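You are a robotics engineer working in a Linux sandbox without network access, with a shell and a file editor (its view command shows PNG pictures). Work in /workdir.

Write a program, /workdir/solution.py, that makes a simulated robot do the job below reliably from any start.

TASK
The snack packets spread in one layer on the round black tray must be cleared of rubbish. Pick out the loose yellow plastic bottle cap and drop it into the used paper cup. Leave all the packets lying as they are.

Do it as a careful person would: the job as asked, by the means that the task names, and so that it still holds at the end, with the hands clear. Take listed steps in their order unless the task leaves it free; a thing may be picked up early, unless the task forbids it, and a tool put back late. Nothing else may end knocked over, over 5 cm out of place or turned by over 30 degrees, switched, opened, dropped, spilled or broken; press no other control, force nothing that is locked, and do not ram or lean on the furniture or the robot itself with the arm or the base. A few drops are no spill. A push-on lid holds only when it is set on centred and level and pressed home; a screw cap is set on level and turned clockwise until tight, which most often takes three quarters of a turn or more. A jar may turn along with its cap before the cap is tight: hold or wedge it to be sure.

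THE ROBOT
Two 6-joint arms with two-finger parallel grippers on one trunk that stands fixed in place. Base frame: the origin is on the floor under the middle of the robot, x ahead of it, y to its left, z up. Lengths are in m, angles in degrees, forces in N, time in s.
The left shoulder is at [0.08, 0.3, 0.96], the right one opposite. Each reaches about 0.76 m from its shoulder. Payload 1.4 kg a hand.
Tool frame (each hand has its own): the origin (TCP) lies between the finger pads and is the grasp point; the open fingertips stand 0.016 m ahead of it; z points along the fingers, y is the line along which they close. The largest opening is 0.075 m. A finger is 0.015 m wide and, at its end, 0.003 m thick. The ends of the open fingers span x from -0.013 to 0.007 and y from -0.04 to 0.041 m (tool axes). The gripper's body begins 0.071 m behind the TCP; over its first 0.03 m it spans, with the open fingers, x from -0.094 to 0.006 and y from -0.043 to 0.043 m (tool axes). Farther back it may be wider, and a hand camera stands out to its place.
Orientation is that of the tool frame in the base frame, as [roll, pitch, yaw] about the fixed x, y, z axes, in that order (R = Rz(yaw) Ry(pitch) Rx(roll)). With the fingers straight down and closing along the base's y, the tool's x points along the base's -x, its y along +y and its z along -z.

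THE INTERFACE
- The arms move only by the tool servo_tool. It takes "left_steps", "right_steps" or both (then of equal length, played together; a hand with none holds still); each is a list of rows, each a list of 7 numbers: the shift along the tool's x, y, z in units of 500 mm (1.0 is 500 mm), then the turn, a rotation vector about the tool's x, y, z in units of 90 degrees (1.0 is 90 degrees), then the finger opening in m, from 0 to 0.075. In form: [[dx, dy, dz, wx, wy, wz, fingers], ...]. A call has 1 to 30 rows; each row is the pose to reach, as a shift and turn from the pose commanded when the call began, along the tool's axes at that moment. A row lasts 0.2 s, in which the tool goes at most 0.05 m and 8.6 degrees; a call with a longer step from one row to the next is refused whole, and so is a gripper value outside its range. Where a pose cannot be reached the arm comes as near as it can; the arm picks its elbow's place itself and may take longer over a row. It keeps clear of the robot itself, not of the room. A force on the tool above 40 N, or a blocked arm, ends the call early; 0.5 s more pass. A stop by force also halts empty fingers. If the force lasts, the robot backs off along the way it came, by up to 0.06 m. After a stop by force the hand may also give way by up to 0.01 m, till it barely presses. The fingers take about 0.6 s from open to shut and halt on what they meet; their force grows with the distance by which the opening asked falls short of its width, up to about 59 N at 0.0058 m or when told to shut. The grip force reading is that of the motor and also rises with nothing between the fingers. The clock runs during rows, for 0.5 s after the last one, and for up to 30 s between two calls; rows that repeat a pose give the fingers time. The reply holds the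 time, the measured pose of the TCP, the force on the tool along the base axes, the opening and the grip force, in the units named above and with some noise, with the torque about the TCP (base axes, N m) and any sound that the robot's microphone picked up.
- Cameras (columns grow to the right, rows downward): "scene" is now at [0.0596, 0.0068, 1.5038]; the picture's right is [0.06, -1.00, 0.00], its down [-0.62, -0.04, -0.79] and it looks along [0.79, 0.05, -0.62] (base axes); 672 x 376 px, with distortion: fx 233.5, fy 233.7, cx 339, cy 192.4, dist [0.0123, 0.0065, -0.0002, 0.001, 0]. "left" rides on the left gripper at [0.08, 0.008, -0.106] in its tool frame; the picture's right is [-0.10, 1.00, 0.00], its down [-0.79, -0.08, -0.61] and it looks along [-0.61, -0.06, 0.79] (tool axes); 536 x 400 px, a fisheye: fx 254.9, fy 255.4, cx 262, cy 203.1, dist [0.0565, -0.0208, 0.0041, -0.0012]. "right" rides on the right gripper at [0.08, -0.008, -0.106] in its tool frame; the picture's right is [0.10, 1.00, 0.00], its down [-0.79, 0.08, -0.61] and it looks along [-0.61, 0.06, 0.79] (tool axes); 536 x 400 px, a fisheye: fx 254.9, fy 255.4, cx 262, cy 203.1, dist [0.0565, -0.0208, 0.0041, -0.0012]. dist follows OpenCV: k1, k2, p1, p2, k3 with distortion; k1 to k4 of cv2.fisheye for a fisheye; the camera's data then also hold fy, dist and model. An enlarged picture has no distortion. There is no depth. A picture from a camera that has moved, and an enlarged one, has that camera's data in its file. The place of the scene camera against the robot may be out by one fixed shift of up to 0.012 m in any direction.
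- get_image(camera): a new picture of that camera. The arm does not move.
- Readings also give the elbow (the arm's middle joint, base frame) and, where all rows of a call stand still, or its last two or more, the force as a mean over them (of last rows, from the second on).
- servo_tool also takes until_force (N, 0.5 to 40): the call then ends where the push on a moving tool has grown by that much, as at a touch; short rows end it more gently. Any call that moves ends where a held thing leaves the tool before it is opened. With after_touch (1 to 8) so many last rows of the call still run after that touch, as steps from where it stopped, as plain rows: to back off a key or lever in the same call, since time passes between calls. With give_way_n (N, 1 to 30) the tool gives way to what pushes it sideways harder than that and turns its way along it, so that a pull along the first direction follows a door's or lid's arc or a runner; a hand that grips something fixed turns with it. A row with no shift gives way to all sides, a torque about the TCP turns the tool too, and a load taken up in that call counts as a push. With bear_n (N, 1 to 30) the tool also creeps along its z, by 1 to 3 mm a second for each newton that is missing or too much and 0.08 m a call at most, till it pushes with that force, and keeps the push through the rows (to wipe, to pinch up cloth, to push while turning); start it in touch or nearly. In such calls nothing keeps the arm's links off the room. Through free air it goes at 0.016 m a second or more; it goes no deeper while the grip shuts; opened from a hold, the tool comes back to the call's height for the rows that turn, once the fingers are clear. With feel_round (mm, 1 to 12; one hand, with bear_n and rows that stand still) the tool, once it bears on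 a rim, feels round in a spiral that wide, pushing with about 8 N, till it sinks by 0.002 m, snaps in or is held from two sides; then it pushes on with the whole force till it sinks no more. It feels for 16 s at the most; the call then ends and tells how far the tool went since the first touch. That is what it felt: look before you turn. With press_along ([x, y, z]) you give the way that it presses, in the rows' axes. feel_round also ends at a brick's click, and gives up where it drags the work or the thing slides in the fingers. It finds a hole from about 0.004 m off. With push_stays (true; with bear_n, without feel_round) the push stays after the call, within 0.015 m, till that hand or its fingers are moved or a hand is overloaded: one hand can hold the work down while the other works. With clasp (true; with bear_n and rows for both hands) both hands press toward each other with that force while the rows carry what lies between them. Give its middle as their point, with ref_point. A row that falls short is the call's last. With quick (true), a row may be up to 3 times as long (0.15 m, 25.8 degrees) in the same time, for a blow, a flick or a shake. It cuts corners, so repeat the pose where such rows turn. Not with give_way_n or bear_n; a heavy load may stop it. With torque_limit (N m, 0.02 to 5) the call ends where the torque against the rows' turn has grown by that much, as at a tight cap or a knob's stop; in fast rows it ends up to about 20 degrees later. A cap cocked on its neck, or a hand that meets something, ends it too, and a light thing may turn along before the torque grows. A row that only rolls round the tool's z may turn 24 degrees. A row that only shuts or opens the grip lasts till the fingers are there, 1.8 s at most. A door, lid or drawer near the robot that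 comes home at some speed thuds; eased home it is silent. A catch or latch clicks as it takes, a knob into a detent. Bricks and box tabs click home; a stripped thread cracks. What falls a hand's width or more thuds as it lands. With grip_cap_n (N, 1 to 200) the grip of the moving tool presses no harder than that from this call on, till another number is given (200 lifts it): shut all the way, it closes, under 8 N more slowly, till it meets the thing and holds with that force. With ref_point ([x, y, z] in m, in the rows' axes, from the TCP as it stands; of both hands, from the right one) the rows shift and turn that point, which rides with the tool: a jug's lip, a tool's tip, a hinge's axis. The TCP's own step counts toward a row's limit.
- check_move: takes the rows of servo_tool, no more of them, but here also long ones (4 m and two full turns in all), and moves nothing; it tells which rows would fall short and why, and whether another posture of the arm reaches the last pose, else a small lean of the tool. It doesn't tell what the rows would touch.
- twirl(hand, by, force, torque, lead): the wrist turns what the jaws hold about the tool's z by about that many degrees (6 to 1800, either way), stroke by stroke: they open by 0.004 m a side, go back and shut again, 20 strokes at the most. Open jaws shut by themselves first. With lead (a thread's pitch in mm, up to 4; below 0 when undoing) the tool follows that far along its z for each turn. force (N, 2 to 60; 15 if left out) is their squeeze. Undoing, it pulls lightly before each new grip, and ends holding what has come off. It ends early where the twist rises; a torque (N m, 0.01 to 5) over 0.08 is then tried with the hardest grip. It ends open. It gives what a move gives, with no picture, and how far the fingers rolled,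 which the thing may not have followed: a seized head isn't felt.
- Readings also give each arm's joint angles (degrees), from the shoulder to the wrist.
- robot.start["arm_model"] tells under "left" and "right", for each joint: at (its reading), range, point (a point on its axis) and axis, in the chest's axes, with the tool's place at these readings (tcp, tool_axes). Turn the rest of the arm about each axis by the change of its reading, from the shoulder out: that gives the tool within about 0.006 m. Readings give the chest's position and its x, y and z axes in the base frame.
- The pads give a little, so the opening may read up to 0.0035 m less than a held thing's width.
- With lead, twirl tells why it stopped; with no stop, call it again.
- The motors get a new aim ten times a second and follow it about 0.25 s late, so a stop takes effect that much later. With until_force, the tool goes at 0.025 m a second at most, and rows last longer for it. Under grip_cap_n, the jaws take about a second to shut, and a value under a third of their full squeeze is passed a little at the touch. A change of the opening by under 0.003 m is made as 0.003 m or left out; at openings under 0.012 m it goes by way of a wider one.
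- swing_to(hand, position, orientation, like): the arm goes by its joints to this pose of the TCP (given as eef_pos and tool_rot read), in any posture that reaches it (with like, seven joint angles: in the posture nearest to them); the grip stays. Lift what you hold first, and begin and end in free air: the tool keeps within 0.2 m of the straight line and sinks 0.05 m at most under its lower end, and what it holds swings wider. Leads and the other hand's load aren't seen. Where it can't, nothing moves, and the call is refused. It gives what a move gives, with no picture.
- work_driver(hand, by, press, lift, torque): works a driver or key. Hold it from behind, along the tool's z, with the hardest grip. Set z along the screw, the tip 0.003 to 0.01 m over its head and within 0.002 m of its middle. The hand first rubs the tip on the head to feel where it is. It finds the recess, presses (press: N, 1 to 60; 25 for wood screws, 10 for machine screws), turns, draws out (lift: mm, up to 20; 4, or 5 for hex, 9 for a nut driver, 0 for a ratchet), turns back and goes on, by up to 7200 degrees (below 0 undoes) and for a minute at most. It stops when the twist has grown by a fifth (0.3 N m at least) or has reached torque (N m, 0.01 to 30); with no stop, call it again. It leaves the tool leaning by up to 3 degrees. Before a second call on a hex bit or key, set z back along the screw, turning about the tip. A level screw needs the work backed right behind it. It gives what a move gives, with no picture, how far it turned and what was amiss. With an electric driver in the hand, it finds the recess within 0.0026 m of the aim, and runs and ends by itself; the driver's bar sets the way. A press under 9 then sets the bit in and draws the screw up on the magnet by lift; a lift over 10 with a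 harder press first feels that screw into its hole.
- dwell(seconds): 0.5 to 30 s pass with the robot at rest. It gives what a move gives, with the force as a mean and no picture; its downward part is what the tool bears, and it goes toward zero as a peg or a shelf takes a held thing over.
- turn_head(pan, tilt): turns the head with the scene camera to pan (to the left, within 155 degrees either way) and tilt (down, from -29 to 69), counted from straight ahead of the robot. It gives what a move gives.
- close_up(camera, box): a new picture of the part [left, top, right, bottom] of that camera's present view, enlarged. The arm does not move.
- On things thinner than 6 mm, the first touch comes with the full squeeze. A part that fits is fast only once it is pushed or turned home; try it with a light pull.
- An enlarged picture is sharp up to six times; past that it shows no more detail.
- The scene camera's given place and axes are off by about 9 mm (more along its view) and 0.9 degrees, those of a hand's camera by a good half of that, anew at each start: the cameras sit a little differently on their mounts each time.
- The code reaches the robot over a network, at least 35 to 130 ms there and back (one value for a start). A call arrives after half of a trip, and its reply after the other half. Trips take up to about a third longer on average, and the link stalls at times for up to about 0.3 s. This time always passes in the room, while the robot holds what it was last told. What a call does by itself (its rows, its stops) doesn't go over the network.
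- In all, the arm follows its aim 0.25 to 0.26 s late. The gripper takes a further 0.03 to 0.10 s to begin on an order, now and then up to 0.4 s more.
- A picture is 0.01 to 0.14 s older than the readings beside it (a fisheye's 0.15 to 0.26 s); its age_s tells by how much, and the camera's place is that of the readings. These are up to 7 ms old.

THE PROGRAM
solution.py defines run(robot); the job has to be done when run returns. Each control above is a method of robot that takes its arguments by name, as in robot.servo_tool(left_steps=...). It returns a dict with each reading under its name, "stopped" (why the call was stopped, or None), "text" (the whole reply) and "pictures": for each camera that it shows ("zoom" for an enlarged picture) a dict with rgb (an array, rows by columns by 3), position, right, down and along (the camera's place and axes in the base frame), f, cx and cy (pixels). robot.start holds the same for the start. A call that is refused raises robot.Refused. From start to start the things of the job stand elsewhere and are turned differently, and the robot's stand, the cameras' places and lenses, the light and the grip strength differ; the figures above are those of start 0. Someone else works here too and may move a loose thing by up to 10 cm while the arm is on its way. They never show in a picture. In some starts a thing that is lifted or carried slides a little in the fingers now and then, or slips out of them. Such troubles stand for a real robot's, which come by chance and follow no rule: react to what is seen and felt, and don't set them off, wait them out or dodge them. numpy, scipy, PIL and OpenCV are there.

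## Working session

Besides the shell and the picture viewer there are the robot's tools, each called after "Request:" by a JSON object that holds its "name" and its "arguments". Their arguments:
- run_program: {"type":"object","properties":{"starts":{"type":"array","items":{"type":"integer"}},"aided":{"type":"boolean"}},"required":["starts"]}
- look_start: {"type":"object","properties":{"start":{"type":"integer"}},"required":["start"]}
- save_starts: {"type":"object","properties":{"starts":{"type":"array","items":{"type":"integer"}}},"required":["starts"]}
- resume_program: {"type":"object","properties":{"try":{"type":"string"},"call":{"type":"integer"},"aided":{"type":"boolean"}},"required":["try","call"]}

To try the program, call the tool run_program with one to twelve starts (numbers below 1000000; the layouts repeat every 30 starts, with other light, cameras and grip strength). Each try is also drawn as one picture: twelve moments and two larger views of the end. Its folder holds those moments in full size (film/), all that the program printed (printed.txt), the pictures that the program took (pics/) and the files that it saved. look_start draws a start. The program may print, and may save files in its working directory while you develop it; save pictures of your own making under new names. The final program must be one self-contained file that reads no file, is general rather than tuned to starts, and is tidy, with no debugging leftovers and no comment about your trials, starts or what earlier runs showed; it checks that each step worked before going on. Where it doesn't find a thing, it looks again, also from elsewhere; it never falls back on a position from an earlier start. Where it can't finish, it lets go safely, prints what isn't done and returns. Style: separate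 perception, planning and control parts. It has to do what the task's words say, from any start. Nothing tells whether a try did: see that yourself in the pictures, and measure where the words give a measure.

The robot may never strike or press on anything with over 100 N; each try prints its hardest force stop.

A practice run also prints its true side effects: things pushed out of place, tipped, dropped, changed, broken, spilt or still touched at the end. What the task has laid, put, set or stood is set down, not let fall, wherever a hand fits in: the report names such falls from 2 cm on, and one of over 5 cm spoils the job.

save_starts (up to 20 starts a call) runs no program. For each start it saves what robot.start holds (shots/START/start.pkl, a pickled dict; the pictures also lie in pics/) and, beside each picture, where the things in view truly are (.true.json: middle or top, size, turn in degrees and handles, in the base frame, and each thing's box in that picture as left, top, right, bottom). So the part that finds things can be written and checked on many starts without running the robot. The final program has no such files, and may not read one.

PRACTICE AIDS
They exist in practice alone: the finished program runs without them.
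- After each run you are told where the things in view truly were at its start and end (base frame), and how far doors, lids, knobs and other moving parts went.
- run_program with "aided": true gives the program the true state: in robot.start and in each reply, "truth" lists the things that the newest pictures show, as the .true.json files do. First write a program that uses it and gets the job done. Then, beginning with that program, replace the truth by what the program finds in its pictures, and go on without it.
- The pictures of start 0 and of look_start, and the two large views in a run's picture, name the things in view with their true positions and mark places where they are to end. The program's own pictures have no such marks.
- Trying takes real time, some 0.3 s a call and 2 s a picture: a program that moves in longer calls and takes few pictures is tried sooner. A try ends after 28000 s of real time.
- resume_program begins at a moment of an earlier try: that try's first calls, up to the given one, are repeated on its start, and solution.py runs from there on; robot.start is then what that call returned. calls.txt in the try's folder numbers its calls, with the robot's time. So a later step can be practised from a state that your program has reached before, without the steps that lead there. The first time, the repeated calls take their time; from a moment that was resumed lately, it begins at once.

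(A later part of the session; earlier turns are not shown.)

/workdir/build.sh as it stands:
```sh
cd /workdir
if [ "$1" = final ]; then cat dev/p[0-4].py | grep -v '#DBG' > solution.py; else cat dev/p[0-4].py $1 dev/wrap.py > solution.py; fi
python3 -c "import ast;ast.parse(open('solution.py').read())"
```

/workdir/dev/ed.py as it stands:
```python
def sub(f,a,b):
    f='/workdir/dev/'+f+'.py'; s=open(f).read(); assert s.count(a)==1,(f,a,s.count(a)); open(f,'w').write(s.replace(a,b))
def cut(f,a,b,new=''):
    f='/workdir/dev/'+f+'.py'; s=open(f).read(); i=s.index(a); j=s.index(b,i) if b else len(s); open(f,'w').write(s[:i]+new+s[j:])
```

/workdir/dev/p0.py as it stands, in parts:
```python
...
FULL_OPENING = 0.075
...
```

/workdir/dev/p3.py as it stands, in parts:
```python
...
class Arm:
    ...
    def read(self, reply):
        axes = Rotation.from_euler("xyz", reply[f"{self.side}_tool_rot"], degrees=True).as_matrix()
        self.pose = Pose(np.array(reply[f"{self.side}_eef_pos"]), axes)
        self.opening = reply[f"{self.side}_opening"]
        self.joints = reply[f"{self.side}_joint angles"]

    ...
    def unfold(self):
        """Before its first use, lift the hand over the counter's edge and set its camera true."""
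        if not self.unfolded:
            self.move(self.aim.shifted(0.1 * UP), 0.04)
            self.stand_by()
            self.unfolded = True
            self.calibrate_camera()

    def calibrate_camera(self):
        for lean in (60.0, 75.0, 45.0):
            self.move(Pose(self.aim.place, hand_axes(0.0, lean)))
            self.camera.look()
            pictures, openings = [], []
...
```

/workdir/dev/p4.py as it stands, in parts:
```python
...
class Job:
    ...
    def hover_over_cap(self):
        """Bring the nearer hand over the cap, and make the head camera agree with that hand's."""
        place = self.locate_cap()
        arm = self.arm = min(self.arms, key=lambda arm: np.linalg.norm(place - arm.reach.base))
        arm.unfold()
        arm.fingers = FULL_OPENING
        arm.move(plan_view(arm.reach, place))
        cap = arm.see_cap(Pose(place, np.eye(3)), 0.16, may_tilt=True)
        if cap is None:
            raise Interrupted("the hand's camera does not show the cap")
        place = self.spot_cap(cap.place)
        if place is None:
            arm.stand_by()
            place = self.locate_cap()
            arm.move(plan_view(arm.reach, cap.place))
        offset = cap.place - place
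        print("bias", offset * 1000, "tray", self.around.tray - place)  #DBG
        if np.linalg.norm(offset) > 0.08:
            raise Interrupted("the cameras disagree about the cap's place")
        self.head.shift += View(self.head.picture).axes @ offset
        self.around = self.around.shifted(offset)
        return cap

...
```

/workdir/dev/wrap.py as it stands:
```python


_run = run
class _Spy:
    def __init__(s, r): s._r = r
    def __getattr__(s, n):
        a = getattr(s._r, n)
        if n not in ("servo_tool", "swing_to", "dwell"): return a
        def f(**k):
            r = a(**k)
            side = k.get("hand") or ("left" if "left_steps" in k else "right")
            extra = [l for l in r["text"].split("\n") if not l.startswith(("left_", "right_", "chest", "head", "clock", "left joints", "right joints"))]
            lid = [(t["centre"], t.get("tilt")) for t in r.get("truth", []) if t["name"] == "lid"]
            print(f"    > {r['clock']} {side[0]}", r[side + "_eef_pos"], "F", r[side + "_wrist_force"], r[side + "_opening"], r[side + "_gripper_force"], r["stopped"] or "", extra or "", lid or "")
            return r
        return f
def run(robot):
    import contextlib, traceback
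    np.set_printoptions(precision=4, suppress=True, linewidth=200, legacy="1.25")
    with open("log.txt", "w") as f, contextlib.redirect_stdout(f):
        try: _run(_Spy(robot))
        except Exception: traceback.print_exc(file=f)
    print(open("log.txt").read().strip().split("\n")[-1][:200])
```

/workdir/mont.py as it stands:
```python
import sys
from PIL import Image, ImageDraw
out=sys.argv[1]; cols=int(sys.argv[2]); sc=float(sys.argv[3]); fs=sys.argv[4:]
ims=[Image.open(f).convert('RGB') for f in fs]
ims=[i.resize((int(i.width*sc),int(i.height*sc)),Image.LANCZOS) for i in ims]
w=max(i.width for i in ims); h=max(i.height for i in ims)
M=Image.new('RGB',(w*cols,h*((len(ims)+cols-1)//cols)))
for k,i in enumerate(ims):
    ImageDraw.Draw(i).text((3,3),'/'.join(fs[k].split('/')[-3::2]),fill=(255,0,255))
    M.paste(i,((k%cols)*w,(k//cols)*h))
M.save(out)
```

```bash
cd /workdir && python3 - <<'E'
exec(open('dev/ed.py').read())
sub('p3','''        """Before its first use, lift the hand over the counter's edge and set its camera true."""''','''        """Before its first use, lift the hand over the counter's edge."""''')
sub('p3','''            self.unfolded = True
            self.calibrate_camera()

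    def calibrate_camera(self):
''','''            self.unfolded = True

    def calibrate_camera(self):
        """Set the hand's camera true by the fingertips, unless that has been done."""
        if self.camera.shift.any():
            return
''')
sub('p4','''        arm.unfold()
        arm.fingers = FULL_OPENING
''','''        arm.unfold()
        arm.calibrate_camera()
        arm.fingers = FULL_OPENING
''')
E
sh build.sh
```

```text
(no output)
```

Request:
{"name": "run_program", "arguments": {"starts": [8,9,10,13,14,15,16,17,18,19], "aided": true}}

```text
start 8: the program ran to its end; ended at 69 s after 61 calls; force stops 0; side effects: none; picture: runs/010_start8/film.png
truly, at the start (base frame, m): lid middle [0.69, 0.15, 0.921], turned 0.0 degrees; used paper cup middle [0.67, -0.15, 0.967], turned 0.0 degrees; peanut packet middle [0.691, 0.238, 0.928], turned 90.0 degrees; peanut packet middle [0.691, 0.045, 0.928], turned 90.0 degrees; bean packet middle [0.818, 0.172, 0.928], turned 1.0 degrees; tumbler middle [0.67, 0.45, 0.956], turned 0.0 degrees; round tray middle [0.733, 0.14, 0.922], turned 0.0 degrees; kitchen scale tare button middle [0.614, 0.595, 0.929], slid to -0.0 (shut 0.0, open 0.002); top counter drawer middle [0.775, 0.47, 0.778], slid to 0.0 (shut 0.0, open 0.475)
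truly, at the end (base frame, m): lid middle [0.679, -0.155, 0.923], turned -28.0 degrees; used paper cup middle [0.672, -0.151, 0.967], turned -2.0 degrees; peanut packet middle [0.691, 0.238, 0.928], turned 90.0 degrees; peanut packet middle [0.691, 0.045, 0.928], turned 90.0 degrees; bean packet middle [0.818, 0.172, 0.928], turned 1.0 degrees; tumbler middle [0.67, 0.45, 0.956], turned 0.0 degrees; round tray middle [0.733, 0.14, 0.922], turned 0.0 degrees
truly, parts that move: kitchen scale tare button slides from 0 (shut) to 2 (open) mm: -0 at the start, -0 to -0 on the way, -0 at the end; top counter drawer slides from 0 (shut) to 475 (open) mm: 0 at the start, 0 to 0 on the way, 0 at the end; second counter drawer slides from 0 (shut) to 475 (open) mm: 0 at the start, 0 to 0 on the way, 0 at the end; spray bottle trigger turns from 0 (shut) to 20 (open) degrees: -0 at the start, -0 to -0 on the way, -0 at the end
The cap is in the cup.

start 9: the program ran to its end; ended at 73 s after 61 calls; force stops 0; side effects: none; picture: runs/010_start9/film.png
truly, at the start (base frame, m): lid middle [0.69, 0.15, 0.921], turned 0.0 degrees; used paper cup middle [0.67, -0.15, 0.967], turned 0.0 degrees; peanut packet middle [0.691, 0.238, 0.928], turned 90.0 degrees; peanut packet middle [0.691, 0.045, 0.928], turned 90.0 degrees; bean packet middle [0.818, 0.172, 0.928], turned 1.0 degrees; tumbler middle [0.67, 0.45, 0.956], turned 0.0 degrees; kitchen scale tare button middle [0.614, 0.595, 0.929], slid to -0.0 (shut 0.0, open 0.002); round tray middle [0.733, 0.14, 0.922], turned 0.0 degrees; top counter drawer middle [0.775, 0.47, 0.778], slid to 0.0 (shut 0.0, open 0.475)
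truly, at the end (base frame, m): lid middle [0.679, -0.154, 0.923], turned -48.0 degrees; used paper cup middle [0.672, -0.151, 0.967], turned 0.0 degrees; peanut packet middle [0.691, 0.238, 0.928], turned 90.0 degrees; peanut packet middle [0.691, 0.045, 0.928], turned 90.0 degrees; bean packet middle [0.818, 0.172, 0.928], turned 1.0 degrees; tumbler middle [0.67, 0.45, 0.956], turned 0.0 degrees; round tray middle [0.733, 0.14, 0.922], turned 0.0 degrees
truly, parts that move: kitchen scale tare button slides from 0 (shut) to 2 (open) mm: -0 at the start, -0 to -0 on the way, -0 at the end; top counter drawer slides from 0 (shut) to 475 (open) mm: 0 at the start, 0 to 0 on the way, 0 at the end; second counter drawer slides from 0 (shut) to 475 (open) mm: 0 at the start, 0 to 0 on the way, 0 at the end; spray bottle trigger turns from 0 (shut) to 20 (open) degrees: -0 at the start, -0 to -0 on the way, -0 at the end
The cap is in the cup.

start 10: the program ran to its end; ended at 73 s after 61 calls; force stops 0; side effects: none; picture: runs/010_start10/film.png
truly, at the start (base frame, m): lid middle [0.69, 0.15, 0.921], turned 0.0 degrees; used paper cup middle [0.67, -0.15, 0.967], turned 0.0 degrees; peanut packet middle [0.691, 0.238, 0.928], turned 90.0 degrees; peanut packet middle [0.691, 0.045, 0.928], turned 90.0 degrees; bean packet middle [0.818, 0.172, 0.928], turned 1.0 degrees; tumbler middle [0.67, 0.45, 0.956], turned 0.0 degrees; kitchen scale tare button middle [0.614, 0.595, 0.929], slid to -0.0 (shut 0.0, open 0.002); round tray middle [0.733, 0.14, 0.922], turned 0.0 degrees; top counter drawer middle [0.775, 0.47, 0.778], slid to 0.0 (shut 0.0, open 0.475)
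truly, at the end (base frame, m): lid middle [0.674, -0.158, 0.923], turned -35.0 degrees; used paper cup middle [0.672, -0.151, 0.967], turned -1.0 degrees; peanut packet middle [0.692, 0.238, 0.928], turned 90.0 degrees; peanut packet middle [0.692, 0.045, 0.928], turned 90.0 degrees; bean packet middle [0.819, 0.172, 0.928], turned 1.0 degrees; tumbler middle [0.67, 0.45, 0.956], turned 0.0 degrees; round tray middle [0.733, 0.14, 0.922], turned 0.0 degrees
truly, parts that move: kitchen scale tare button slides from 0 (shut) to 2 (open) mm: -0 at the start, -0 to -0 on the way, -0 at the end; top counter drawer slides from 0 (shut) to 475 (open) mm: 0 at the start, 0 to 0 on the way, 0 at the end; second counter drawer slides from 0 (shut) to 475 (open) mm: 0 at the start, 0 to 0 on the way, 0 at the end; spray bottle trigger turns from 0 (shut) to 20 (open) degrees: -0 at the start, -0 to -0 on the way, -0 at the end
The cap is in the cup.

start 13: the program ran to its end; ended at 74 s after 61 calls; force stops 0; side effects: none; picture: runs/010_start13/film.png
truly, at the start (base frame, m): lid middle [0.64, 0.15, 0.921], turned 0.0 degrees; used paper cup middle [0.62, -0.15, 0.967], turned 0.0 degrees; peanut packet middle [0.641, 0.238, 0.928], turned 90.0 degrees; peanut packet middle [0.641, 0.045, 0.928], turned 90.0 degrees; bean packet middle [0.768, 0.172, 0.928], turned 1.0 degrees; tumbler middle [0.62, 0.45, 0.956], turned 0.0 degrees; round tray middle [0.683, 0.14, 0.922], turned 0.0 degrees; kitchen scale tare button middle [0.564, 0.595, 0.929], slid to -0.0 (shut 0.0, open 0.002); top counter drawer middle [0.725, 0.47, 0.778], slid to 0.0 (shut 0.0, open 0.475); tea towel middle [0.8, -0.287, 0.913], its own corners [[0.967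, -0.401, 0.911], [0.965, -0.396, 0.913], [0.958, -0.397, 0.914], [0.954, -0.397, 0.916]], 26% lying open; kitchen scale middle [0.65, 0.65, 0.919], turned -90.0 degrees; counter cupboard door middle [0.527, -0.109, 0.51], turned to 0.0 degrees (shut 0.0, open 94.0); pint glass middle [0.8, 0.46, 0.985], turned 0.0 degrees; second counter drawer middle [0.725, 0.47, 0.635], slid to 0.0 (shut 0.0, open 0.475)
truly, at the end (base frame, m): lid middle [0.627, -0.154, 0.923], turned -28.0 degrees; used paper cup middle [0.622, -0.151, 0.967], turned -1.0 degrees; peanut packet middle [0.641, 0.238, 0.928], turned 90.0 degrees; peanut packet middle [0.641, 0.045, 0.928], turned 90.0 degrees; bean packet middle [0.768, 0.172, 0.928], turned 1.0 degrees; tumbler middle [0.62, 0.45, 0.956], turned 0.0 degrees; round tray middle [0.683, 0.14, 0.922], turned 0.0 degrees; kitchen scale tare button middle [0.564, 0.595, 0.929], slid to -0.0 (shut 0.0, open 0.002); pint glass middle [0.8, 0.46, 0.985], turned 0.0 degrees; tea towel middle [0.8, -0.287, 0.913], its own corners [[0.967, -0.401, 0.911], [0.965, -0.396, 0.913], [0.958, -0.397, 0.914], [0.954, -0.397, 0.916]], 26% lying open
truly, parts that move: kitchen scale tare button slides from 0 (shut) to 2 (open) mm: -0 at the start, -0 to -0 on the way, -0 at the end; top counter drawer slides from 0 (shut) to 475 (open) mm: 0 at the start, 0 to 0 on the way, 0 at the end; counter cupboard door turns from 0 (shut) to 94 (open) degrees: 0 at the start, 0 to 0 on the way, 0 at the end; second counter drawer slides from 0 (shut) to 475 (open) mm: 0 at the start, 0 to 0 on the way, 0 at the end; spray bottle trigger turns from 0 (shut) to 20 (open) degrees: -0 at the start, -0 to -0 on the way, -0 at the end
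The cap is in the cup.

start 14: the program ran to its end; ended at 70 s after 61 calls; force stops 0; side effects: none; picture: runs/010_start14/film.png
truly, at the start (base frame, m): lid middle [0.64, 0.15, 0.921], turned 0.0 degrees; used paper cup middle [0.62, -0.15, 0.967], turned 0.0 degrees; peanut packet middle [0.641, 0.238, 0.928], turned 90.0 degrees; peanut packet middle [0.641, 0.045, 0.928], turned 90.0 degrees; bean packet middle [0.768, 0.172, 0.928], turned 1.0 degrees; tumbler middle [0.62, 0.45, 0.956], turned 0.0 degrees; round tray middle [0.683, 0.14, 0.922], turned 0.0 degrees; kitchen scale tare button middle [0.564, 0.595, 0.929], slid to -0.0 (shut 0.0, open 0.002); top counter drawer middle [0.725, 0.47, 0.778], slid to 0.0 (shut 0.0, open 0.475); tea towel middle [0.8, -0.287, 0.913], its own corners [[0.967, -0.401, 0.911], [0.965, -0.396, 0.913], [0.958, -0.397, 0.914], [0.954, -0.397, 0.916]], 26% lying open; kitchen scale middle [0.65, 0.65, 0.919], turned -90.0 degrees; counter cupboard door middle [0.527, -0.109, 0.51], turned to 0.0 degrees (shut 0.0, open 94.0); pint glass middle [0.8, 0.46, 0.985], turned 0.0 degrees; second counter drawer middle [0.725, 0.47, 0.635], slid to 0.0 (shut 0.0, open 0.475)
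truly, at the end (base frame, m): lid middle [0.627, -0.155, 0.923], turned -16.0 degrees; used paper cup middle [0.622, -0.151, 0.967], turned 0.0 degrees; peanut packet middle [0.641, 0.238, 0.928], turned 90.0 degrees; peanut packet middle [0.641, 0.045, 0.928], turned 90.0 degrees; bean packet middle [0.768, 0.172, 0.928], turned 1.0 degrees; tumbler middle [0.62, 0.45, 0.956], turned 0.0 degrees; round tray middle [0.683, 0.14, 0.922], turned 0.0 degrees; tea towel middle [0.8, -0.287, 0.913], its own corners [[0.967, -0.401, 0.911], [0.965, -0.396, 0.913], [0.958, -0.397, 0.914], [0.954, -0.397, 0.916]], 26% lying open; pint glass middle [0.8, 0.46, 0.985], turned 0.0 degrees
truly, parts that move: kitchen scale tare button slides from 0 (shut) to 2 (open) mm: -0 at the start, -0 to -0 on the way, -0 at the end; top counter drawer slides from 0 (shut) to 475 (open) mm: 0 at the start, 0 to 0 on the way, 0 at the end; counter cupboard door turns from 0 (shut) to 94 (open) degrees: 0 at the start, 0 to 0 on the way, 0 at the end; second counter drawer slides from 0 (shut) to 475 (open) mm: 0 at the start, 0 to 0 on the way, 0 at the end; spray bottle trigger turns from 0 (shut) to 20 (open) degrees: -0 at the start, -0 to -0 on the way, -0 at the end
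The cap is in the cup.

start 15: the program ran to its end; ended at 69 s after 61 calls; force stops 0; side effects: none; picture: runs/010_start15/film.png
truly, at the start (base frame, m): lid middle [0.69, 0.15, 0.921], turned 0.0 degrees; used paper cup middle [0.67, -0.15, 0.967], turned 0.0 degrees; peanut packet middle [0.691, 0.238, 0.928], turned 90.0 degrees; peanut packet middle [0.691, 0.045, 0.928], turned 90.0 degrees; bean packet middle [0.818, 0.172, 0.928], turned 1.0 degrees; tumbler middle [0.67, 0.45, 0.956], turned 0.0 degrees; kitchen scale tare button middle [0.614, 0.595, 0.929], slid to -0.0 (shut 0.0, open 0.002); round tray middle [0.733, 0.14, 0.922], turned 0.0 degrees; top counter drawer middle [0.775, 0.47, 0.778], slid to 0.0 (shut 0.0, open 0.475)
truly, at the end (base frame, m): lid middle [0.678, -0.155, 0.923], turned -26.0 degrees; used paper cup middle [0.672, -0.151, 0.967], turned -1.0 degrees; peanut packet middle [0.692, 0.237, 0.928], turned 90.0 degrees; peanut packet middle [0.692, 0.045, 0.928], turned 90.0 degrees; bean packet middle [0.819, 0.172, 0.928], turned 1.0 degrees; tumbler middle [0.67, 0.45, 0.956], turned 0.0 degrees; round tray middle [0.734, 0.14, 0.922], turned 0.0 degrees
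truly, parts that move: kitchen scale tare button slides from 0 (shut) to 2 (open) mm: -0 at the start, -0 to -0 on the way, -0 at the end; top counter drawer slides from 0 (shut) to 475 (open) mm: 0 at the start, 0 to 0 on the way, 0 at the end; second counter drawer slides from 0 (shut) to 475 (open) mm: 0 at the start, 0 to 0 on the way, 0 at the end; spray bottle trigger turns from 0 (shut) to 20 (open) degrees: -0 at the start, -0 to -0 on the way, -0 at the end
The cap is in the cup.

start 16: the program ran to its end; ended at 73 s after 61 calls; force stops 0; side effects: none; picture: runs/010_start16/film.png
truly, at the start (base frame, m): lid middle [0.64, 0.15, 0.921], turned 0.0 degrees; used paper cup middle [0.62, -0.15, 0.967], turned 0.0 degrees; peanut packet middle [0.641, 0.238, 0.928], turned 90.0 degrees; peanut packet middle [0.641, 0.045, 0.928], turned 90.0 degrees; bean packet middle [0.768, 0.172, 0.928], turned 1.0 degrees; tumbler middle [0.62, 0.45, 0.956], turned 0.0 degrees; round tray middle [0.683, 0.14, 0.922], turned 0.0 degrees; kitchen scale tare button middle [0.564, 0.595, 0.929], slid to -0.0 (shut 0.0, open 0.002); top counter drawer middle [0.725, 0.47, 0.778], slid to 0.0 (shut 0.0, open 0.475); tea towel middle [0.8, -0.287, 0.913], its own corners [[0.967, -0.401, 0.911], [0.965, -0.396, 0.913], [0.958, -0.397, 0.914], [0.954, -0.397, 0.916]], 26% lying open; kitchen scale middle [0.65, 0.65, 0.919], turned -90.0 degrees; counter cupboard door middle [0.527, -0.109, 0.51], turned to 0.0 degrees (shut 0.0, open 94.0); pint glass middle [0.8, 0.46, 0.985], turned 0.0 degrees; second counter drawer middle [0.725, 0.47, 0.635], slid to 0.0 (shut 0.0, open 0.475)
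truly, at the end (base frame, m): lid middle [0.628, -0.155, 0.923], turned -47.0 degrees; used paper cup middle [0.622, -0.151, 0.967], turned -1.0 degrees; peanut packet middle [0.641, 0.238, 0.928], turned 90.0 degrees; peanut packet middle [0.641, 0.045, 0.928], turned 90.0 degrees; bean packet middle [0.768, 0.172, 0.928], turned 1.0 degrees; tumbler middle [0.62, 0.45, 0.956], turned 0.0 degrees; round tray middle [0.683, 0.14, 0.922], turned 0.0 degrees; kitchen scale tare button middle [0.564, 0.595, 0.929], slid to -0.0 (shut 0.0, open 0.002); pint glass middle [0.8, 0.46, 0.985], turned 0.0 degrees; tea towel middle [0.8, -0.287, 0.913], its own corners [[0.967, -0.401, 0.911], [0.965, -0.396, 0.913], [0.958, -0.397, 0.914], [0.954, -0.397, 0.916]], 26% lying open
truly, parts that move: kitchen scale tare button slides from 0 (shut) to 2 (open) mm: -0 at the start, -0 to -0 on the way, -0 at the end; top counter drawer slides from 0 (shut) to 475 (open) mm: 0 at the start, 0 to 0 on the way, 0 at the end; counter cupboard door turns from 0 (shut) to 94 (open) degrees: 0 at the start, 0 to 0 on the way, 0 at the end; second counter drawer slides from 0 (shut) to 475 (open) mm: 0 at the start, 0 to 0 on the way, 0 at the end; spray bottle trigger turns from 0 (shut) to 20 (open) degrees: -0 at the start, -0 to -0 on the way, -0 at the end
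The cap is in the cup.

start 17: the program ran to its end; ended at 69 s after 61 calls; force stops 0; side effects: none; picture: runs/010_start17/film.png
truly, at the start (base frame, m): lid middle [0.69, 0.15, 0.921], turned 0.0 degrees; used paper cup middle [0.67, -0.15, 0.967], turned 0.0 degrees; peanut packet middle [0.691, 0.238, 0.928], turned 90.0 degrees; peanut packet middle [0.691, 0.045, 0.928], turned 90.0 degrees; bean packet middle [0.818, 0.172, 0.928], turned 1.0 degrees; tumbler middle [0.67, 0.45, 0.956], turned 0.0 degrees; kitchen scale tare button middle [0.614, 0.595, 0.929], slid to -0.0 (shut 0.0, open 0.002); round tray middle [0.733, 0.14, 0.922], turned 0.0 degrees; top counter drawer middle [0.775, 0.47, 0.778], slid to 0.0 (shut 0.0, open 0.475)
truly, at the end (base frame, m): lid middle [0.678, -0.155, 0.923], turned -27.0 degrees; used paper cup middle [0.671, -0.151, 0.967], turned -1.0 degrees; peanut packet middle [0.692, 0.238, 0.928], turned 90.0 degrees; peanut packet middle [0.691, 0.045, 0.928], turned 90.0 degrees; bean packet middle [0.819, 0.172, 0.928], turned 1.0 degrees; tumbler middle [0.67, 0.45, 0.956], turned 0.0 degrees; round tray middle [0.733, 0.14, 0.922], turned 0.0 degrees
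truly, parts that move: kitchen scale tare button slides from 0 (shut) to 2 (open) mm: -0 at the start, -0 to -0 on the way, -0 at the end; top counter drawer slides from 0 (shut) to 475 (open) mm: 0 at the start, 0 to 0 on the way, 0 at the end; second counter drawer slides from 0 (shut) to 475 (open) mm: 0 at the start, 0 to 0 on the way, 0 at the end; spray bottle trigger turns from 0 (shut) to 20 (open) degrees: -0 at the start, -0 to -0 on the way, -0 at the end
The cap is in the cup.

start 18: the program ran to its end; ended at 72 s after 61 calls; force stops 0; side effects: none; picture: runs/010_start18/film.png
truly, at the start (base frame, m): lid middle [0.69, 0.15, 0.921], turned 0.0 degrees; used paper cup middle [0.67, -0.15, 0.967], turned 0.0 degrees; peanut packet middle [0.691, 0.238, 0.928], turned 90.0 degrees; peanut packet middle [0.691, 0.045, 0.928], turned 90.0 degrees; bean packet middle [0.818, 0.172, 0.928], turned 1.0 degrees; tumbler middle [0.67, 0.45, 0.956], turned 0.0 degrees; kitchen scale tare button middle [0.614, 0.595, 0.929], slid to -0.0 (shut 0.0, open 0.002); round tray middle [0.733, 0.14, 0.922], turned 0.0 degrees; top counter drawer middle [0.775, 0.47, 0.778], slid to 0.0 (shut 0.0, open 0.475)
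truly, at the end (base frame, m): lid middle [0.676, -0.155, 0.923], turned -30.0 degrees; used paper cup middle [0.671, -0.151, 0.967], turned -1.0 degrees; peanut packet middle [0.692, 0.238, 0.928], turned 90.0 degrees; peanut packet middle [0.692, 0.045, 0.928], turned 90.0 degrees; bean packet middle [0.819, 0.172, 0.928], turned 1.0 degrees; tumbler middle [0.67, 0.45, 0.956], turned 0.0 degrees; round tray middle [0.734, 0.14, 0.922], turned 0.0 degrees
truly, parts that move: kitchen scale tare button slides from 0 (shut) to 2 (open) mm: -0 at the start, -0 to -0 on the way, -0 at the end; top counter drawer slides from 0 (shut) to 475 (open) mm: 0 at the start, 0 to 0 on the way, 0 at the end; second counter drawer slides from 0 (shut) to 475 (open) mm: 0 at the start, 0 to 0 on the way, 0 at the end; spray bottle trigger turns from 0 (shut) to 20 (open) degrees: -0 at the start, -0 to -0 on the way, -0 at the end
The cap is in the cup.

start 19: the program ran to its end; ended at 74 s after 61 calls; force stops 0; side effects: none; picture: runs/010_start19/film.png
truly, at the start (base frame, m): lid middle [0.69, 0.15, 0.921], turned 0.0 degrees; used paper cup middle [0.67, -0.15, 0.967], turned 0.0 degrees; peanut packet middle [0.691, 0.238, 0.928], turned 90.0 degrees; peanut packet middle [0.691, 0.045, 0.928], turned 90.0 degrees; bean packet middle [0.818, 0.172, 0.928], turned 1.0 degrees; tumbler middle [0.67, 0.45, 0.956], turned 0.0 degrees; kitchen scale tare button middle [0.614, 0.595, 0.929], slid to -0.0 (shut 0.0, open 0.002); round tray middle [0.733, 0.14, 0.922], turned 0.0 degrees; top counter drawer middle [0.775, 0.47, 0.778], slid to 0.0 (shut 0.0, open 0.475)
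truly, at the end (base frame, m): lid middle [0.674, -0.157, 0.923], turned -42.0 degrees; used paper cup middle [0.671, -0.151, 0.967], turned -1.0 degrees; peanut packet middle [0.692, 0.237, 0.928], turned 90.0 degrees; peanut packet middle [0.692, 0.045, 0.928], turned 90.0 degrees; bean packet middle [0.819, 0.172, 0.928], turned 1.0 degrees; tumbler middle [0.67, 0.45, 0.956], turned 0.0 degrees; round tray middle [0.734, 0.14, 0.922], turned 0.0 degrees
truly, parts that move: kitchen scale tare button slides from 0 (shut) to 2 (open) mm: -0 at the start, -0 to -0 on the way, -0 at the end; top counter drawer slides from 0 (shut) to 475 (open) mm: 0 at the start, 0 to 0 on the way, 0 at the end; second counter drawer slides from 0 (shut) to 475 (open) mm: 0 at the start, 0 to 0 on the way, 0 at the end; spray bottle trigger turns from 0 (shut) to 20 (open) degrees: -0 at the start, -0 to -0 on the way, -0 at the end
The cap is in the cup.
```

```bash
cd /workdir && mkdir -p keep && cp -r dev keep/dev_v1 && for d in runs/010_*; do echo $d $(grep -E '^(miss|in cup)' $d/log.txt | tail -2 | tr '\n' ' ' | cut -c1-100) $(grep grasp $d/log.txt | tail -1); grep '^cap' $d/log.txt | tail -3 | sed 's/.*\] \[.*\] \[/[/' | tr '\n' ' '; echo; done
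```

```text
runs/010_start10 miss [-0.3221 -0.4463 -0. ] 0.03198432470602973 in cup 0.31706765 grasp (0, 45.2, 0.0, 0.066, 1.5, 6.5)
[-0.  -1.   1.2] (0.94, 0.49) [ 0.5 -0.2  1.3] (0.88, 0.5) [ 1.4 -0.4  1.2] (0.88, 0.52) 
runs/010_start13 miss [ 2.9865 -2.6021 -0. ] 0.037824768804518 in cup 0.18368877 grasp (0, 35.0, 0.0, 0.066, 16.9, 4.8)
[ 1.5 -0.1  0.9] (0.97, 0.56) [ 0.5 -0.3  2.3] (0.93, 0.57) [-0.2  0.1  2.9] (0.9, 0.55) 
runs/010_start14 miss [-0.4027 -0.691 -0. ] 0.033519462586161994 in cup 0.16968518 grasp (0, 35.5, 0.0, 0.066, 24.6, 5.0)
[1.9 2.8 0.5] (0.99, 0.64) [ 0.9 -0.6  1.8] (0.93, 0.65) [ 1.5 -0.7  1.9] (0.96, 0.66) 
runs/010_start15 miss [ 0.6259 0.7352 -0. ] 0.02880135889501033 in cup 0.21997741 grasp (0, 46.0, 0.0, 0.066, 1.5, 3.6)
[-0.8  0.2  1.3] (0.94, 0.54) [-0.5  0.4  1.4] (0.86, 0.56) [-0.7  0.3  1.5] (0.8, 0.58) 
runs/010_start16 miss [-3.2695 0.4761 -0. ] 0.029163986127149308 in cup 0.19992596 grasp (20, 37.8, 0.0, 0.066, 17.1, 4.2)
[2.7 1.7 0.7] (0.97, 0.63) [ 2.2 -0.   2.8] (0.92, 0.65) [ 1.5 -0.   3. ] (0.96, 0.66) 
runs/010_start17 miss [-2.6565 -0.6825 -0. ] 0.03506154648868985 in cup 0.16784278 grasp (0, 44.7, 0.0, 0.066, 6.7, 3.7)
[ 0.3 -0.2  0.9] (0.98, 0.5) [ 0.6 -0.1  2.5] (0.88, 0.53) [ 2.3 -0.3  3.7] (0.63, 0.53) 
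runs/010_start18 miss [-0.3923 0.4827 -0. ] 0.034103154799109955 in cup 0.2884775 grasp (0, 45.5, 0.0, 0.066, 10.5, 5.4)
[-1.1  1.   1. ] (1.0, 0.56) [-0.9  1.4  4.2] (0.88, 0.57) [-2.   1.5  7.3] (0.67, 0.59) 
runs/010_start19 miss [-1.4599 2.4718 -0. ] 0.03095457035720027 in cup 0.24540515 grasp (0, 46.0, 0.0, 0.066, 6.4, 6.5)
[-0.1 -0.1  1.3] (0.98, 0.49) [ 0.4 -0.5  1. ] (0.84, 0.52) [ 0.9 -0.7  2.3] (0.88, 0.56) 
runs/010_start8 miss [-1.5497 2.1984 -0. ] 0.03308536921784387 in cup 0.3243438 grasp (0, 45.3, 0.0, 0.066, -0.2, 4.2)
[-0.1  2.8  1.4] (0.98, 0.57) [-1.9  0.3  1.3] (0.86, 0.59) [-1.7  0.2  1.2] (0.84, 0.6) 
runs/010_start9 miss [ 0.2819 -1.8194 -0. ] 0.03998788886059011 in cup 0.31167117 grasp (20, 46.5, 0.0, 0.066, 12.6, 4.6)
[-1.2  1.2  3.7] (0.96, 0.51) [1.7 1.3 1.2] (0.84, 0.53) [1. 1. 1.] (0.82, 0.52) 
```

Request:
{"name": "run_program", "arguments": {"starts": [30,61,122,1023,5044,77405]}}

```text
start 30: the program ran to its end; ended at 73 s after 61 calls; force stops 0; side effects: none; picture: runs/011_start30/film.png
truly, at the start (base frame, m): lid middle [0.69, 0.15, 0.921], turned 0.0 degrees; used paper cup middle [0.67, -0.15, 0.967], turned 0.0 degrees; peanut packet middle [0.691, 0.238, 0.928], turned 90.0 degrees; peanut packet middle [0.691, 0.045, 0.928], turned 90.0 degrees; bean packet middle [0.818, 0.172, 0.928], turned 1.0 degrees; tumbler middle [0.67, 0.45, 0.956], turned 0.0 degrees; kitchen scale tare button middle [0.614, 0.595, 0.929], slid to -0.0 (shut 0.0, open 0.002); round tray middle [0.733, 0.14, 0.922], turned 0.0 degrees; top counter drawer middle [0.775, 0.47, 0.778], slid to 0.0 (shut 0.0, open 0.475)
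truly, at the end (base frame, m): lid middle [0.676, -0.157, 0.923], turned -25.0 degrees; used paper cup middle [0.671, -0.151, 0.967], turned -1.0 degrees; peanut packet middle [0.691, 0.238, 0.928], turned 90.0 degrees; peanut packet middle [0.691, 0.045, 0.928], turned 90.0 degrees; bean packet middle [0.818, 0.172, 0.928], turned 1.0 degrees; tumbler middle [0.67, 0.45, 0.956], turned 0.0 degrees; round tray middle [0.733, 0.14, 0.922], turned 0.0 degrees
truly, parts that move: kitchen scale tare button slides from 0 (shut) to 2 (open) mm: -0 at the start, -0 to -0 on the way, -0 at the end; top counter drawer slides from 0 (shut) to 475 (open) mm: 0 at the start, 0 to 0 on the way, 0 at the end; second counter drawer slides from 0 (shut) to 475 (open) mm: 0 at the start, 0 to 0 on the way, 0 at the end
The cap is in the cup.

start 61: the program ran to its end; ended at 74 s after 61 calls; force stops 0; side effects: none; picture: runs/011_start61/film.png
truly, at the start (base frame, m): lid middle [0.69, 0.15, 0.921], turned 0.0 degrees; used paper cup middle [0.67, -0.15, 0.967], turned 0.0 degrees; peanut packet middle [0.691, 0.238, 0.928], turned 90.0 degrees; peanut packet middle [0.691, 0.045, 0.928], turned 90.0 degrees; bean packet middle [0.818, 0.172, 0.928], turned 1.0 degrees; tumbler middle [0.67, 0.45, 0.956], turned 0.0 degrees; kitchen scale tare button middle [0.614, 0.595, 0.929], slid to -0.0 (shut 0.0, open 0.002); round tray middle [0.733, 0.14, 0.922], turned 0.0 degrees; top counter drawer middle [0.775, 0.47, 0.778], slid to 0.0 (shut 0.0, open 0.475)
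truly, at the end (base frame, m): used paper cup middle [0.671, -0.151, 0.967], turned 0.0 degrees; peanut packet middle [0.691, 0.238, 0.928], turned 90.0 degrees; peanut packet middle [0.691, 0.045, 0.928], turned 90.0 degrees; bean packet middle [0.818, 0.172, 0.928], turned 1.0 degrees; tumbler middle [0.67, 0.45, 0.956], turned 0.0 degrees; round tray middle [0.733, 0.14, 0.922], turned 0.0 degrees
truly, parts that move: kitchen scale tare button slides from 0 (shut) to 2 (open) mm: -0 at the start, -0 to -0 on the way, -0 at the end; top counter drawer slides from 0 (shut) to 475 (open) mm: 0 at the start, 0 to 0 on the way, 0 at the end; second counter drawer slides from 0 (shut) to 475 (open) mm: 0 at the start, 0 to 0 on the way, 0 at the end; spray bottle trigger turns from 0 (shut) to 20 (open) degrees: -0 at the start, -0 to -0 on the way, -0 at the end
The cap is in the cup.

start 122: the program ran to its end; ended at 112 s after 104 calls; force stops 0; side effects: none; picture: runs/011_start122/film.png
truly, at the start (base frame, m): lid middle [0.69, 0.15, 0.921], turned 0.0 degrees; used paper cup middle [0.67, -0.15, 0.967], turned 0.0 degrees; peanut packet middle [0.691, 0.238, 0.928], turned 90.0 degrees; peanut packet middle [0.691, 0.045, 0.928], turned 90.0 degrees; bean packet middle [0.818, 0.172, 0.928], turned 1.0 degrees; tumbler middle [0.67, 0.45, 0.956], turned 0.0 degrees; kitchen scale tare button middle [0.614, 0.595, 0.929], slid to -0.0 (shut 0.0, open 0.002); round tray middle [0.733, 0.14, 0.922], turned 0.0 degrees; top counter drawer middle [0.775, 0.47, 0.778], slid to 0.0 (shut 0.0, open 0.475)
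truly, at the end (base frame, m): lid middle [0.678, -0.155, 0.923], turned -27.0 degrees; used paper cup middle [0.671, -0.151, 0.967], turned 0.0 degrees; peanut packet middle [0.692, 0.238, 0.928], turned 90.0 degrees; peanut packet middle [0.692, 0.046, 0.928], turned 90.0 degrees; bean packet middle [0.819, 0.172, 0.928], turned 0.0 degrees; tumbler middle [0.67, 0.45, 0.956], turned 0.0 degrees; round tray middle [0.734, 0.141, 0.922], turned 0.0 degrees
truly, parts that move: kitchen scale tare button slides from 0 (shut) to 2 (open) mm: -0 at the start, -0 to -0 on the way, -0 at the end; top counter drawer slides from 0 (shut) to 475 (open) mm: 0 at the start, 0 to 0 on the way, 0 at the end; second counter drawer slides from 0 (shut) to 475 (open) mm: 0 at the start, 0 to 0 on the way, 0 at the end; spray bottle trigger turns from 0 (shut) to 20 (open) degrees: -0 at the start, -0 to -0 on the way, -0 at the end
The cap is in the cup.

start 1023: the program ran to its end; ended at 70 s after 61 calls; force stops 0; side effects: none; picture: runs/011_start1023/film.png
truly, at the start (base frame, m): lid middle [0.69, 0.15, 0.921], turned 0.0 degrees; used paper cup middle [0.67, -0.15, 0.967], turned 0.0 degrees; peanut packet middle [0.691, 0.238, 0.928], turned 90.0 degrees; peanut packet middle [0.691, 0.045, 0.928], turned 90.0 degrees; bean packet middle [0.818, 0.172, 0.928], turned 1.0 degrees; tumbler middle [0.67, 0.45, 0.956], turned 0.0 degrees; kitchen scale tare button middle [0.614, 0.595, 0.929], slid to -0.0 (shut 0.0, open 0.002); round tray middle [0.733, 0.14, 0.922], turned 0.0 degrees; top counter drawer middle [0.775, 0.47, 0.778], slid to 0.0 (shut 0.0, open 0.475)
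truly, at the end (base frame, m): lid middle [0.678, -0.155, 0.923], turned -46.0 degrees; used paper cup middle [0.672, -0.151, 0.967], turned -1.0 degrees; peanut packet middle [0.691, 0.238, 0.928], turned 90.0 degrees; peanut packet middle [0.691, 0.045, 0.928], turned 90.0 degrees; bean packet middle [0.818, 0.172, 0.928], turned 1.0 degrees; tumbler middle [0.67, 0.45, 0.956], turned 0.0 degrees; round tray middle [0.733, 0.14, 0.922], turned 0.0 degrees
truly, parts that move: kitchen scale tare button slides from 0 (shut) to 2 (open) mm: -0 at the start, -0 to -0 on the way, -0 at the end; top counter drawer slides from 0 (shut) to 475 (open) mm: 0 at the start, 0 to 0 on the way, 0 at the end; second counter drawer slides from 0 (shut) to 475 (open) mm: 0 at the start, 0 to 0 on the way, 0 at the end; spray bottle trigger turns from 0 (shut) to 20 (open) degrees: -0 at the start, -0 to -0 on the way, -0 at the end
The cap is in the cup.

start 5044: the program ran to its end; ended at 70 s after 61 calls; force stops 0; side effects: none; picture: runs/011_start5044/film.png
truly, at the start (base frame, m): lid middle [0.69, 0.15, 0.921], turned 0.0 degrees; used paper cup middle [0.67, -0.15, 0.967], turned 0.0 degrees; peanut packet middle [0.691, 0.238, 0.928], turned 90.0 degrees; peanut packet middle [0.691, 0.045, 0.928], turned 90.0 degrees; bean packet middle [0.818, 0.172, 0.928], turned 1.0 degrees; tumbler middle [0.67, 0.45, 0.956], turned 0.0 degrees; kitchen scale tare button middle [0.614, 0.595, 0.929], slid to -0.0 (shut 0.0, open 0.002); round tray middle [0.733, 0.14, 0.922], turned 0.0 degrees; top counter drawer middle [0.775, 0.47, 0.778], slid to 0.0 (shut 0.0, open 0.475)
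truly, at the end (base frame, m): lid middle [0.678, -0.152, 0.923], turned -23.0 degrees; used paper cup middle [0.671, -0.15, 0.967], turned -1.0 degrees; peanut packet middle [0.692, 0.237, 0.928], turned 90.0 degrees; peanut packet middle [0.692, 0.045, 0.928], turned 90.0 degrees; bean packet middle [0.819, 0.172, 0.928], turned 1.0 degrees; tumbler middle [0.67, 0.45, 0.956], turned 0.0 degrees; round tray middle [0.734, 0.14, 0.922], turned 0.0 degrees
truly, parts that move: kitchen scale tare button slides from 0 (shut) to 2 (open) mm: -0 at the start, -0 to -0 on the way, -0 at the end; top counter drawer slides from 0 (shut) to 475 (open) mm: 0 at the start, 0 to 0 on the way, 0 at the end; second counter drawer slides from 0 (shut) to 475 (open) mm: 0 at the start, 0 to 0 on the way, 0 at the end; spray bottle trigger turns from 0 (shut) to 20 (open) degrees: -0 at the start, -0 to -0 on the way, -0 at the end
The cap is in the cup.

start 77405: the program ran to its end; ended at 71 s after 61 calls; force stops 0; side effects: none; picture: runs/011_start77405/film.png
truly, at the start (base frame, m): lid middle [0.69, 0.15, 0.921], turned 0.0 degrees; used paper cup middle [0.67, -0.15, 0.967], turned 0.0 degrees; peanut packet middle [0.691, 0.238, 0.928], turned 90.0 degrees; peanut packet middle [0.691, 0.045, 0.928], turned 90.0 degrees; bean packet middle [0.818, 0.172, 0.928], turned 1.0 degrees; tumbler middle [0.67, 0.45, 0.956], turned 0.0 degrees; kitchen scale tare button middle [0.614, 0.595, 0.929], slid to -0.0 (shut 0.0, open 0.002); round tray middle [0.733, 0.14, 0.922], turned 0.0 degrees; top counter drawer middle [0.775, 0.47, 0.778], slid to 0.0 (shut 0.0, open 0.475)
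truly, at the end (base frame, m): lid middle [0.677, -0.155, 0.923], turned -45.0 degrees; used paper cup middle [0.671, -0.151, 0.967], turned 0.0 degrees; peanut packet middle [0.691, 0.238, 0.928], turned 90.0 degrees; peanut packet middle [0.691, 0.045, 0.928], turned 90.0 degrees; bean packet middle [0.818, 0.172, 0.928], turned 1.0 degrees; tumbler middle [0.67, 0.45, 0.956], turned 0.0 degrees; round tray middle [0.733, 0.14, 0.922], turned 0.0 degrees
truly, parts that move: kitchen scale tare button slides from 0 (shut) to 2 (open) mm: -0 at the start, -0 to -0 on the way, -0 at the end; top counter drawer slides from 0 (shut) to 475 (open) mm: 0 at the start, 0 to 0 on the way, 0 at the end; second counter drawer slides from 0 (shut) to 475 (open) mm: 0 at the start, 0 to 0 on the way, 0 at the end; spray bottle trigger turns from 0 (shut) to 20 (open) degrees: -0 at the start, -0 to -0 on the way, -0 at the end
The cap is in the cup.
```

```bash
cd /workdir && cut -c1-170 runs/011_start122/log.txt | head -100; python3 mont.py pics/m.png 3 0.9 $(ls runs/011_start61/pics/*_right.png | tail -1) $(ls runs/011_start122/pics/*_left.png | sed -n '6,10p')
```

```text
scene [0.7293 0.1313 0.9125] [0.6891 0.146  0.9165] [ 0.665  -0.1532  0.9125] 3 (1.0, 0.58)
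spot [0.6887 0.1458 0.9168] 0.9164602887436012 (1.0, 0.58)
    > 4.9 l [0.395, 0.3029, 0.9794] F [-1.6, 0.5, -3.1] 0.0751 0.1   
    > 8.2 l [0.4406, 0.3006, 1.1288] F [1.6, 0.8, 3.3] 0.0751 0.0   
    > 9.0 l [0.4406, 0.3006, 1.1288] F [2.6, -0.1, 2.4] 0.0751 0.1   
    > 10.0 l [0.4406, 0.3006, 1.1288] F [2.6, 0.1, 2.3] 0.0751 0.0   
    > 14.2 l [0.4403, 0.3002, 1.1288] F [2.0, 0.7, 1.7] 0.0313 0.0   
    > 16.0 l [0.4404, 0.2998, 1.1289] F [1.9, -0.7, 2.9] 0.0748 0.1   
shift [ 3.3 -3.4 -1.3] [ 0.  -1.1 -0.3  0.9 -0.1 -1.   0.3  1.2]
    > 18.9 l [0.5853, 0.1739, 1.0705] F [-7.9, 2.1, -4.4] 0.0748 0.1   
cap [0.6896 0.1516 0.9081] [2.9 1.8 0. ] [-102.5   28.1  142.6] (1.0, 0.62)
spot [0.6872 0.1455 0.9182] 0.9164602887436012 (1.0, 0.58)
bias [ 0.565   5.7345 -8.3741] tray [ 0.0403 -0.0146 -0.004 ]
  grasp (0, 45.7, 0.0, 0.066, 13.2, 4.4)
    > 22.2 l [0.6519, 0.1605, 0.9873] F [-11.1, 2.6, -2.9] 0.0748 0.0   
    > 23.5 l [0.6526, 0.1603, 0.9871] F [-0.2, 0.3, 1.1] 0.0717 0.1   
cap [0.6917 0.1506 0.9097] [3.  1.8 0. ] [-33.6  11.8  60.9] (1.0, 0.6)
  grasp (0, 46.5, 0.0, 0.066, 11.1, 5.3)
    > 25.5 l [0.6684, 0.1557, 0.9528] F [-7.3, 2.3, -1.7] 0.0717 0.0   
    > 27.1 l [0.6707, 0.1557, 0.9492] F [2.5, 0.5, 1.0] 0.066 0.1   
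cap [0.6924 0.1491 0.9102] [3.  1.8 0. ] [-15.1   6.7  23.2] (0.99, 0.57)
  grasp (0, 46.7, 0.0, 0.066, 10.0, 6.8)
    > 29.3 l [0.6845, 0.1506, 0.9311] F [-6.5, 2.0, -0.3] 0.066 0.0   
    > 31.7 l [0.6892, 0.1506, 0.9284] F [0.7, -0.4, 0.5] 0.0479 0.1   
cap [0.6923 0.1474 0.9124] [3.  1.8 0. ] [4.9 2.1 1.4] (0.98, 0.49)
    > 32.9 l [0.6756, 0.1535, 0.9285] F [10.0, -1.9, -0.9] 0.066 0.1   
    > 34.2 l [0.6798, 0.1519, 0.9295] F [-3.9, 1.1, 0.4] 0.066 0.1   
    > 36.4 l [0.6813, 0.1507, 0.9275] F [-5.2, 1.2, -0.9] 0.0479 0.1   
cap [0.6943 0.1479 0.9097] [3.  1.8 0. ] [-5.4  1.8  2.7] (0.98, 0.5)
    > 37.6 l [0.6791, 0.1509, 0.9413] F [-2.1, 1.2, 0.0] 0.066 0.0   
    > 39.0 l [0.686, 0.148, 0.9305] F [-6.6, 1.8, -1.1] 0.066 0.0   
    > 41.1 l [0.6913, 0.1468, 0.9294] F [6.0, -1.1, 1.8] 0.0483 0.0   
cap [0.6917 0.1474 0.9136] [3.  1.8 0. ] [ 7.7 -1.8  1.5] (0.98, 0.5)
    > 42.8 l [0.6746, 0.1509, 0.9268] F [2.5, -0.7, -0.6] 0.0663 0.0   
Trying again: the fingers did not close on the cap.
    > 45.2 l [0.6257, 0.1631, 1.0234] F [-4.8, 1.9, -5.5] 0.0663 0.0   
    > 47.6 l [0.4428, 0.2996, 1.1334] F [0.6, -1.1, 1.9] 0.0663 0.0   
    > 48.3 l [0.4428, 0.2996, 1.1334] F [1.2, -1.3, 2.1] 0.0663 0.2   
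spot [0.6892 0.1521 0.9089] 0.9080862368908486 (1.0, 0.59)
    > 52.2 l [0.5949, 0.1772, 1.0639] F [3.6, -0.5, 2.4] 0.0751 0.0   
cap [0.6891 0.152  0.9072] [2.9 1.8 0. ] [-92.2  30.8 137. ] (0.99, 0.62)
spot [0.6874 0.1517 0.9107] 0.9080862368908486 (1.0, 0.57)
bias [-1.1373 -0.3232 -0.8516] tray [ 0.0396 -0.0153 -0.004 ]
  grasp (0, 45.8, 0.0, 0.066, 12.8, 3.7)
    > 55.3 l [0.6506, 0.1611, 0.987] F [-0.4, 1.4, 0.7] 0.0751 0.2   
    > 56.7 l [0.6507, 0.1609, 0.9868] F [-5.2, 1.6, -1.2] 0.0721 0.0   
cap [0.6927 0.1516 0.9094] [3.  1.7 0.1] [-36.7  11.4  60.7] (1.0, 0.6)
  grasp (0, 46.5, 0.0, 0.066, 9.5, 4.0)
    > 58.6 l [0.6726, 0.1557, 0.9484] F [5.2, -2.0, 1.0] 0.0721 0.1   
    > 60.0 l [0.6734, 0.156, 0.9475] F [4.0, -0.3, 1.2] 0.066 0.1   
cap [0.693  0.1499 0.9102] [3.  1.7 0.1] [-12.8   6.1  21.7] (0.98, 0.57)
  grasp (0, 46.7, 0.0, 0.066, 8.7, 5.7)
    > 62.2 l [0.6854, 0.1513, 0.9305] F [-6.9, 2.2, 0.5] 0.066 0.0   
    > 64.6 l [0.6907, 0.1509, 0.9292] F [6.2, -1.5, 2.4] 0.0493 0.0   
cap [0.692  0.1486 0.9131] [3.  1.7 0.1] [6.6 1.1 1.5] (0.96, 0.49)
    > 65.8 l [0.6733, 0.1543, 0.9307] F [2.5, -0.5, -0.2] 0.0663 0.0   
    > 67.1 l [0.6793, 0.1523, 0.9287] F [-5.7, 1.3, -0.1] 0.0663 0.1   
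    > 69.3 l [0.6805, 0.152, 0.9281] F [-4.1, 1.3, -1.5] 0.0483 0.1   
cap [0.6947 0.1487 0.9096] [3.  1.7 0.1] [-6.7  2.4  3.3] (0.98, 0.52)
    > 70.5 l [0.679, 0.1515, 0.9421] F [-6.7, 1.9, -1.4] 0.0663 0.1   
    > 71.9 l [0.6856, 0.1489, 0.9297] F [-1.7, 1.7, 0.5] 0.0663 0.1   
    > 74.0 l [0.6878, 0.1491, 0.9301] F [-7.0, 2.7, -0.5] 0.0483 0.1   
cap [0.6922 0.1479 0.9144] [3.  1.7 0.1] [3.4 0.1 1.1] (1.0, 0.5)
    > 76.2 l [0.6882, 0.1489, 0.9294] F [-1.1, -0.1, 0.5] 0.0398 14.4   
    > 78.2 l [0.6498, 0.1598, 0.9895] F [4.4, 0.2, -0.2] 0.0398 15.1   
cap [0.6522 0.1596 0.9735] [3.4 3.6 0.2] [ 4.9 -0.7  1.4] (0.92, 0.53)
head cup [ 0.6634 -0.1481  0.9032]
    > 82.8 l [0.6017, -0.098, 1.0688] F [-1.6, 1.4, -0.1] 0.0398 14.8   
cap [ 0.6119 -0.1057  1.0587] [-16.6 -35.4 -22.2] [ 4.8 -1.   1.4] (0.92, 0.55)
cup [ 0.675  -0.1479  0.9043] 0.97
miss [ 66.9385 -44.9542  -0.    ] 0.04724502199118484
    > 84.7 l [0.6653, -0.144, 1.0764] F [3.2, -3.2, 3.3] 0.0398 15.2   
cup [ 0.6752 -0.1459  0.9076] 0.98
miss [ 3.1991  3.1401 -0.    ] 0.05222712071214551
    > 85.8 l [0.6675, -0.1414, 1.0574] F [-7.6, 4.5, -0.4] 0.0398 14.9   
cup [ 0.6729 -0.1482  0.909 ] 0.92
miss [-1.1607 -1.8196 -0.    ] 0.03141523597822603
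    > 87.4 l [0.6676, -0.1413, 1.0575] F [-5.7, 4.0, -0.8] 0.0598 0.1  ['heard: thud'] 
    > 88.9 l [0.6563, -0.1298, 1.0837] F [-0.1, 0.2, -0.9] 0.0598 0.0   
    > 92.5 l [0.4418, 0.3003, 1.1238] F [0.7, -0.9, -2.0] 0.0598 0.1   
    > 93.2 l [0.4418, 0.3003, 1.1238] F [-0.2, -1.4, -1.9] 0.0598 0.0   
head cup [ 0.6654 -0.1495  0.9032]
inspect (0, 50, -115, 0.2, 0.32, 0.5386200733634494, -0.22698857867114997) [ 0.6396 -0.0853  1.1223]
    > 95.9 r [0.3973, -0.2985, 0.9798] F [-2.9, 1.0, -3.9] 0.0751 0.0   
    > 99.1 r [0.44, -0.2994, 1.1284] F [2.7, 0.6, 1.9] 0.0751 0.1   
    > 99.9 r [0.4401, -0.2995, 1.1284] F [1.8, 0.0, 2.7] 0.0751 0.1   
    > 105.6 r [0.6401, -0.0873, 1.1281] F [-7.1, -3.8, -4.9] 0.0153 0.0   
in cup 0.23684664
    > 111.5 r [0.4439, -0.2999, 1.1325] F [1.5, 0.5, 0.7] 0.0153 0.1   
    > 112.2 r [0.4434, -0.2998, 1.1322] F [3.1, 0.2, 2.3] 0.0153 0.0   
The cap is in the cup.
```

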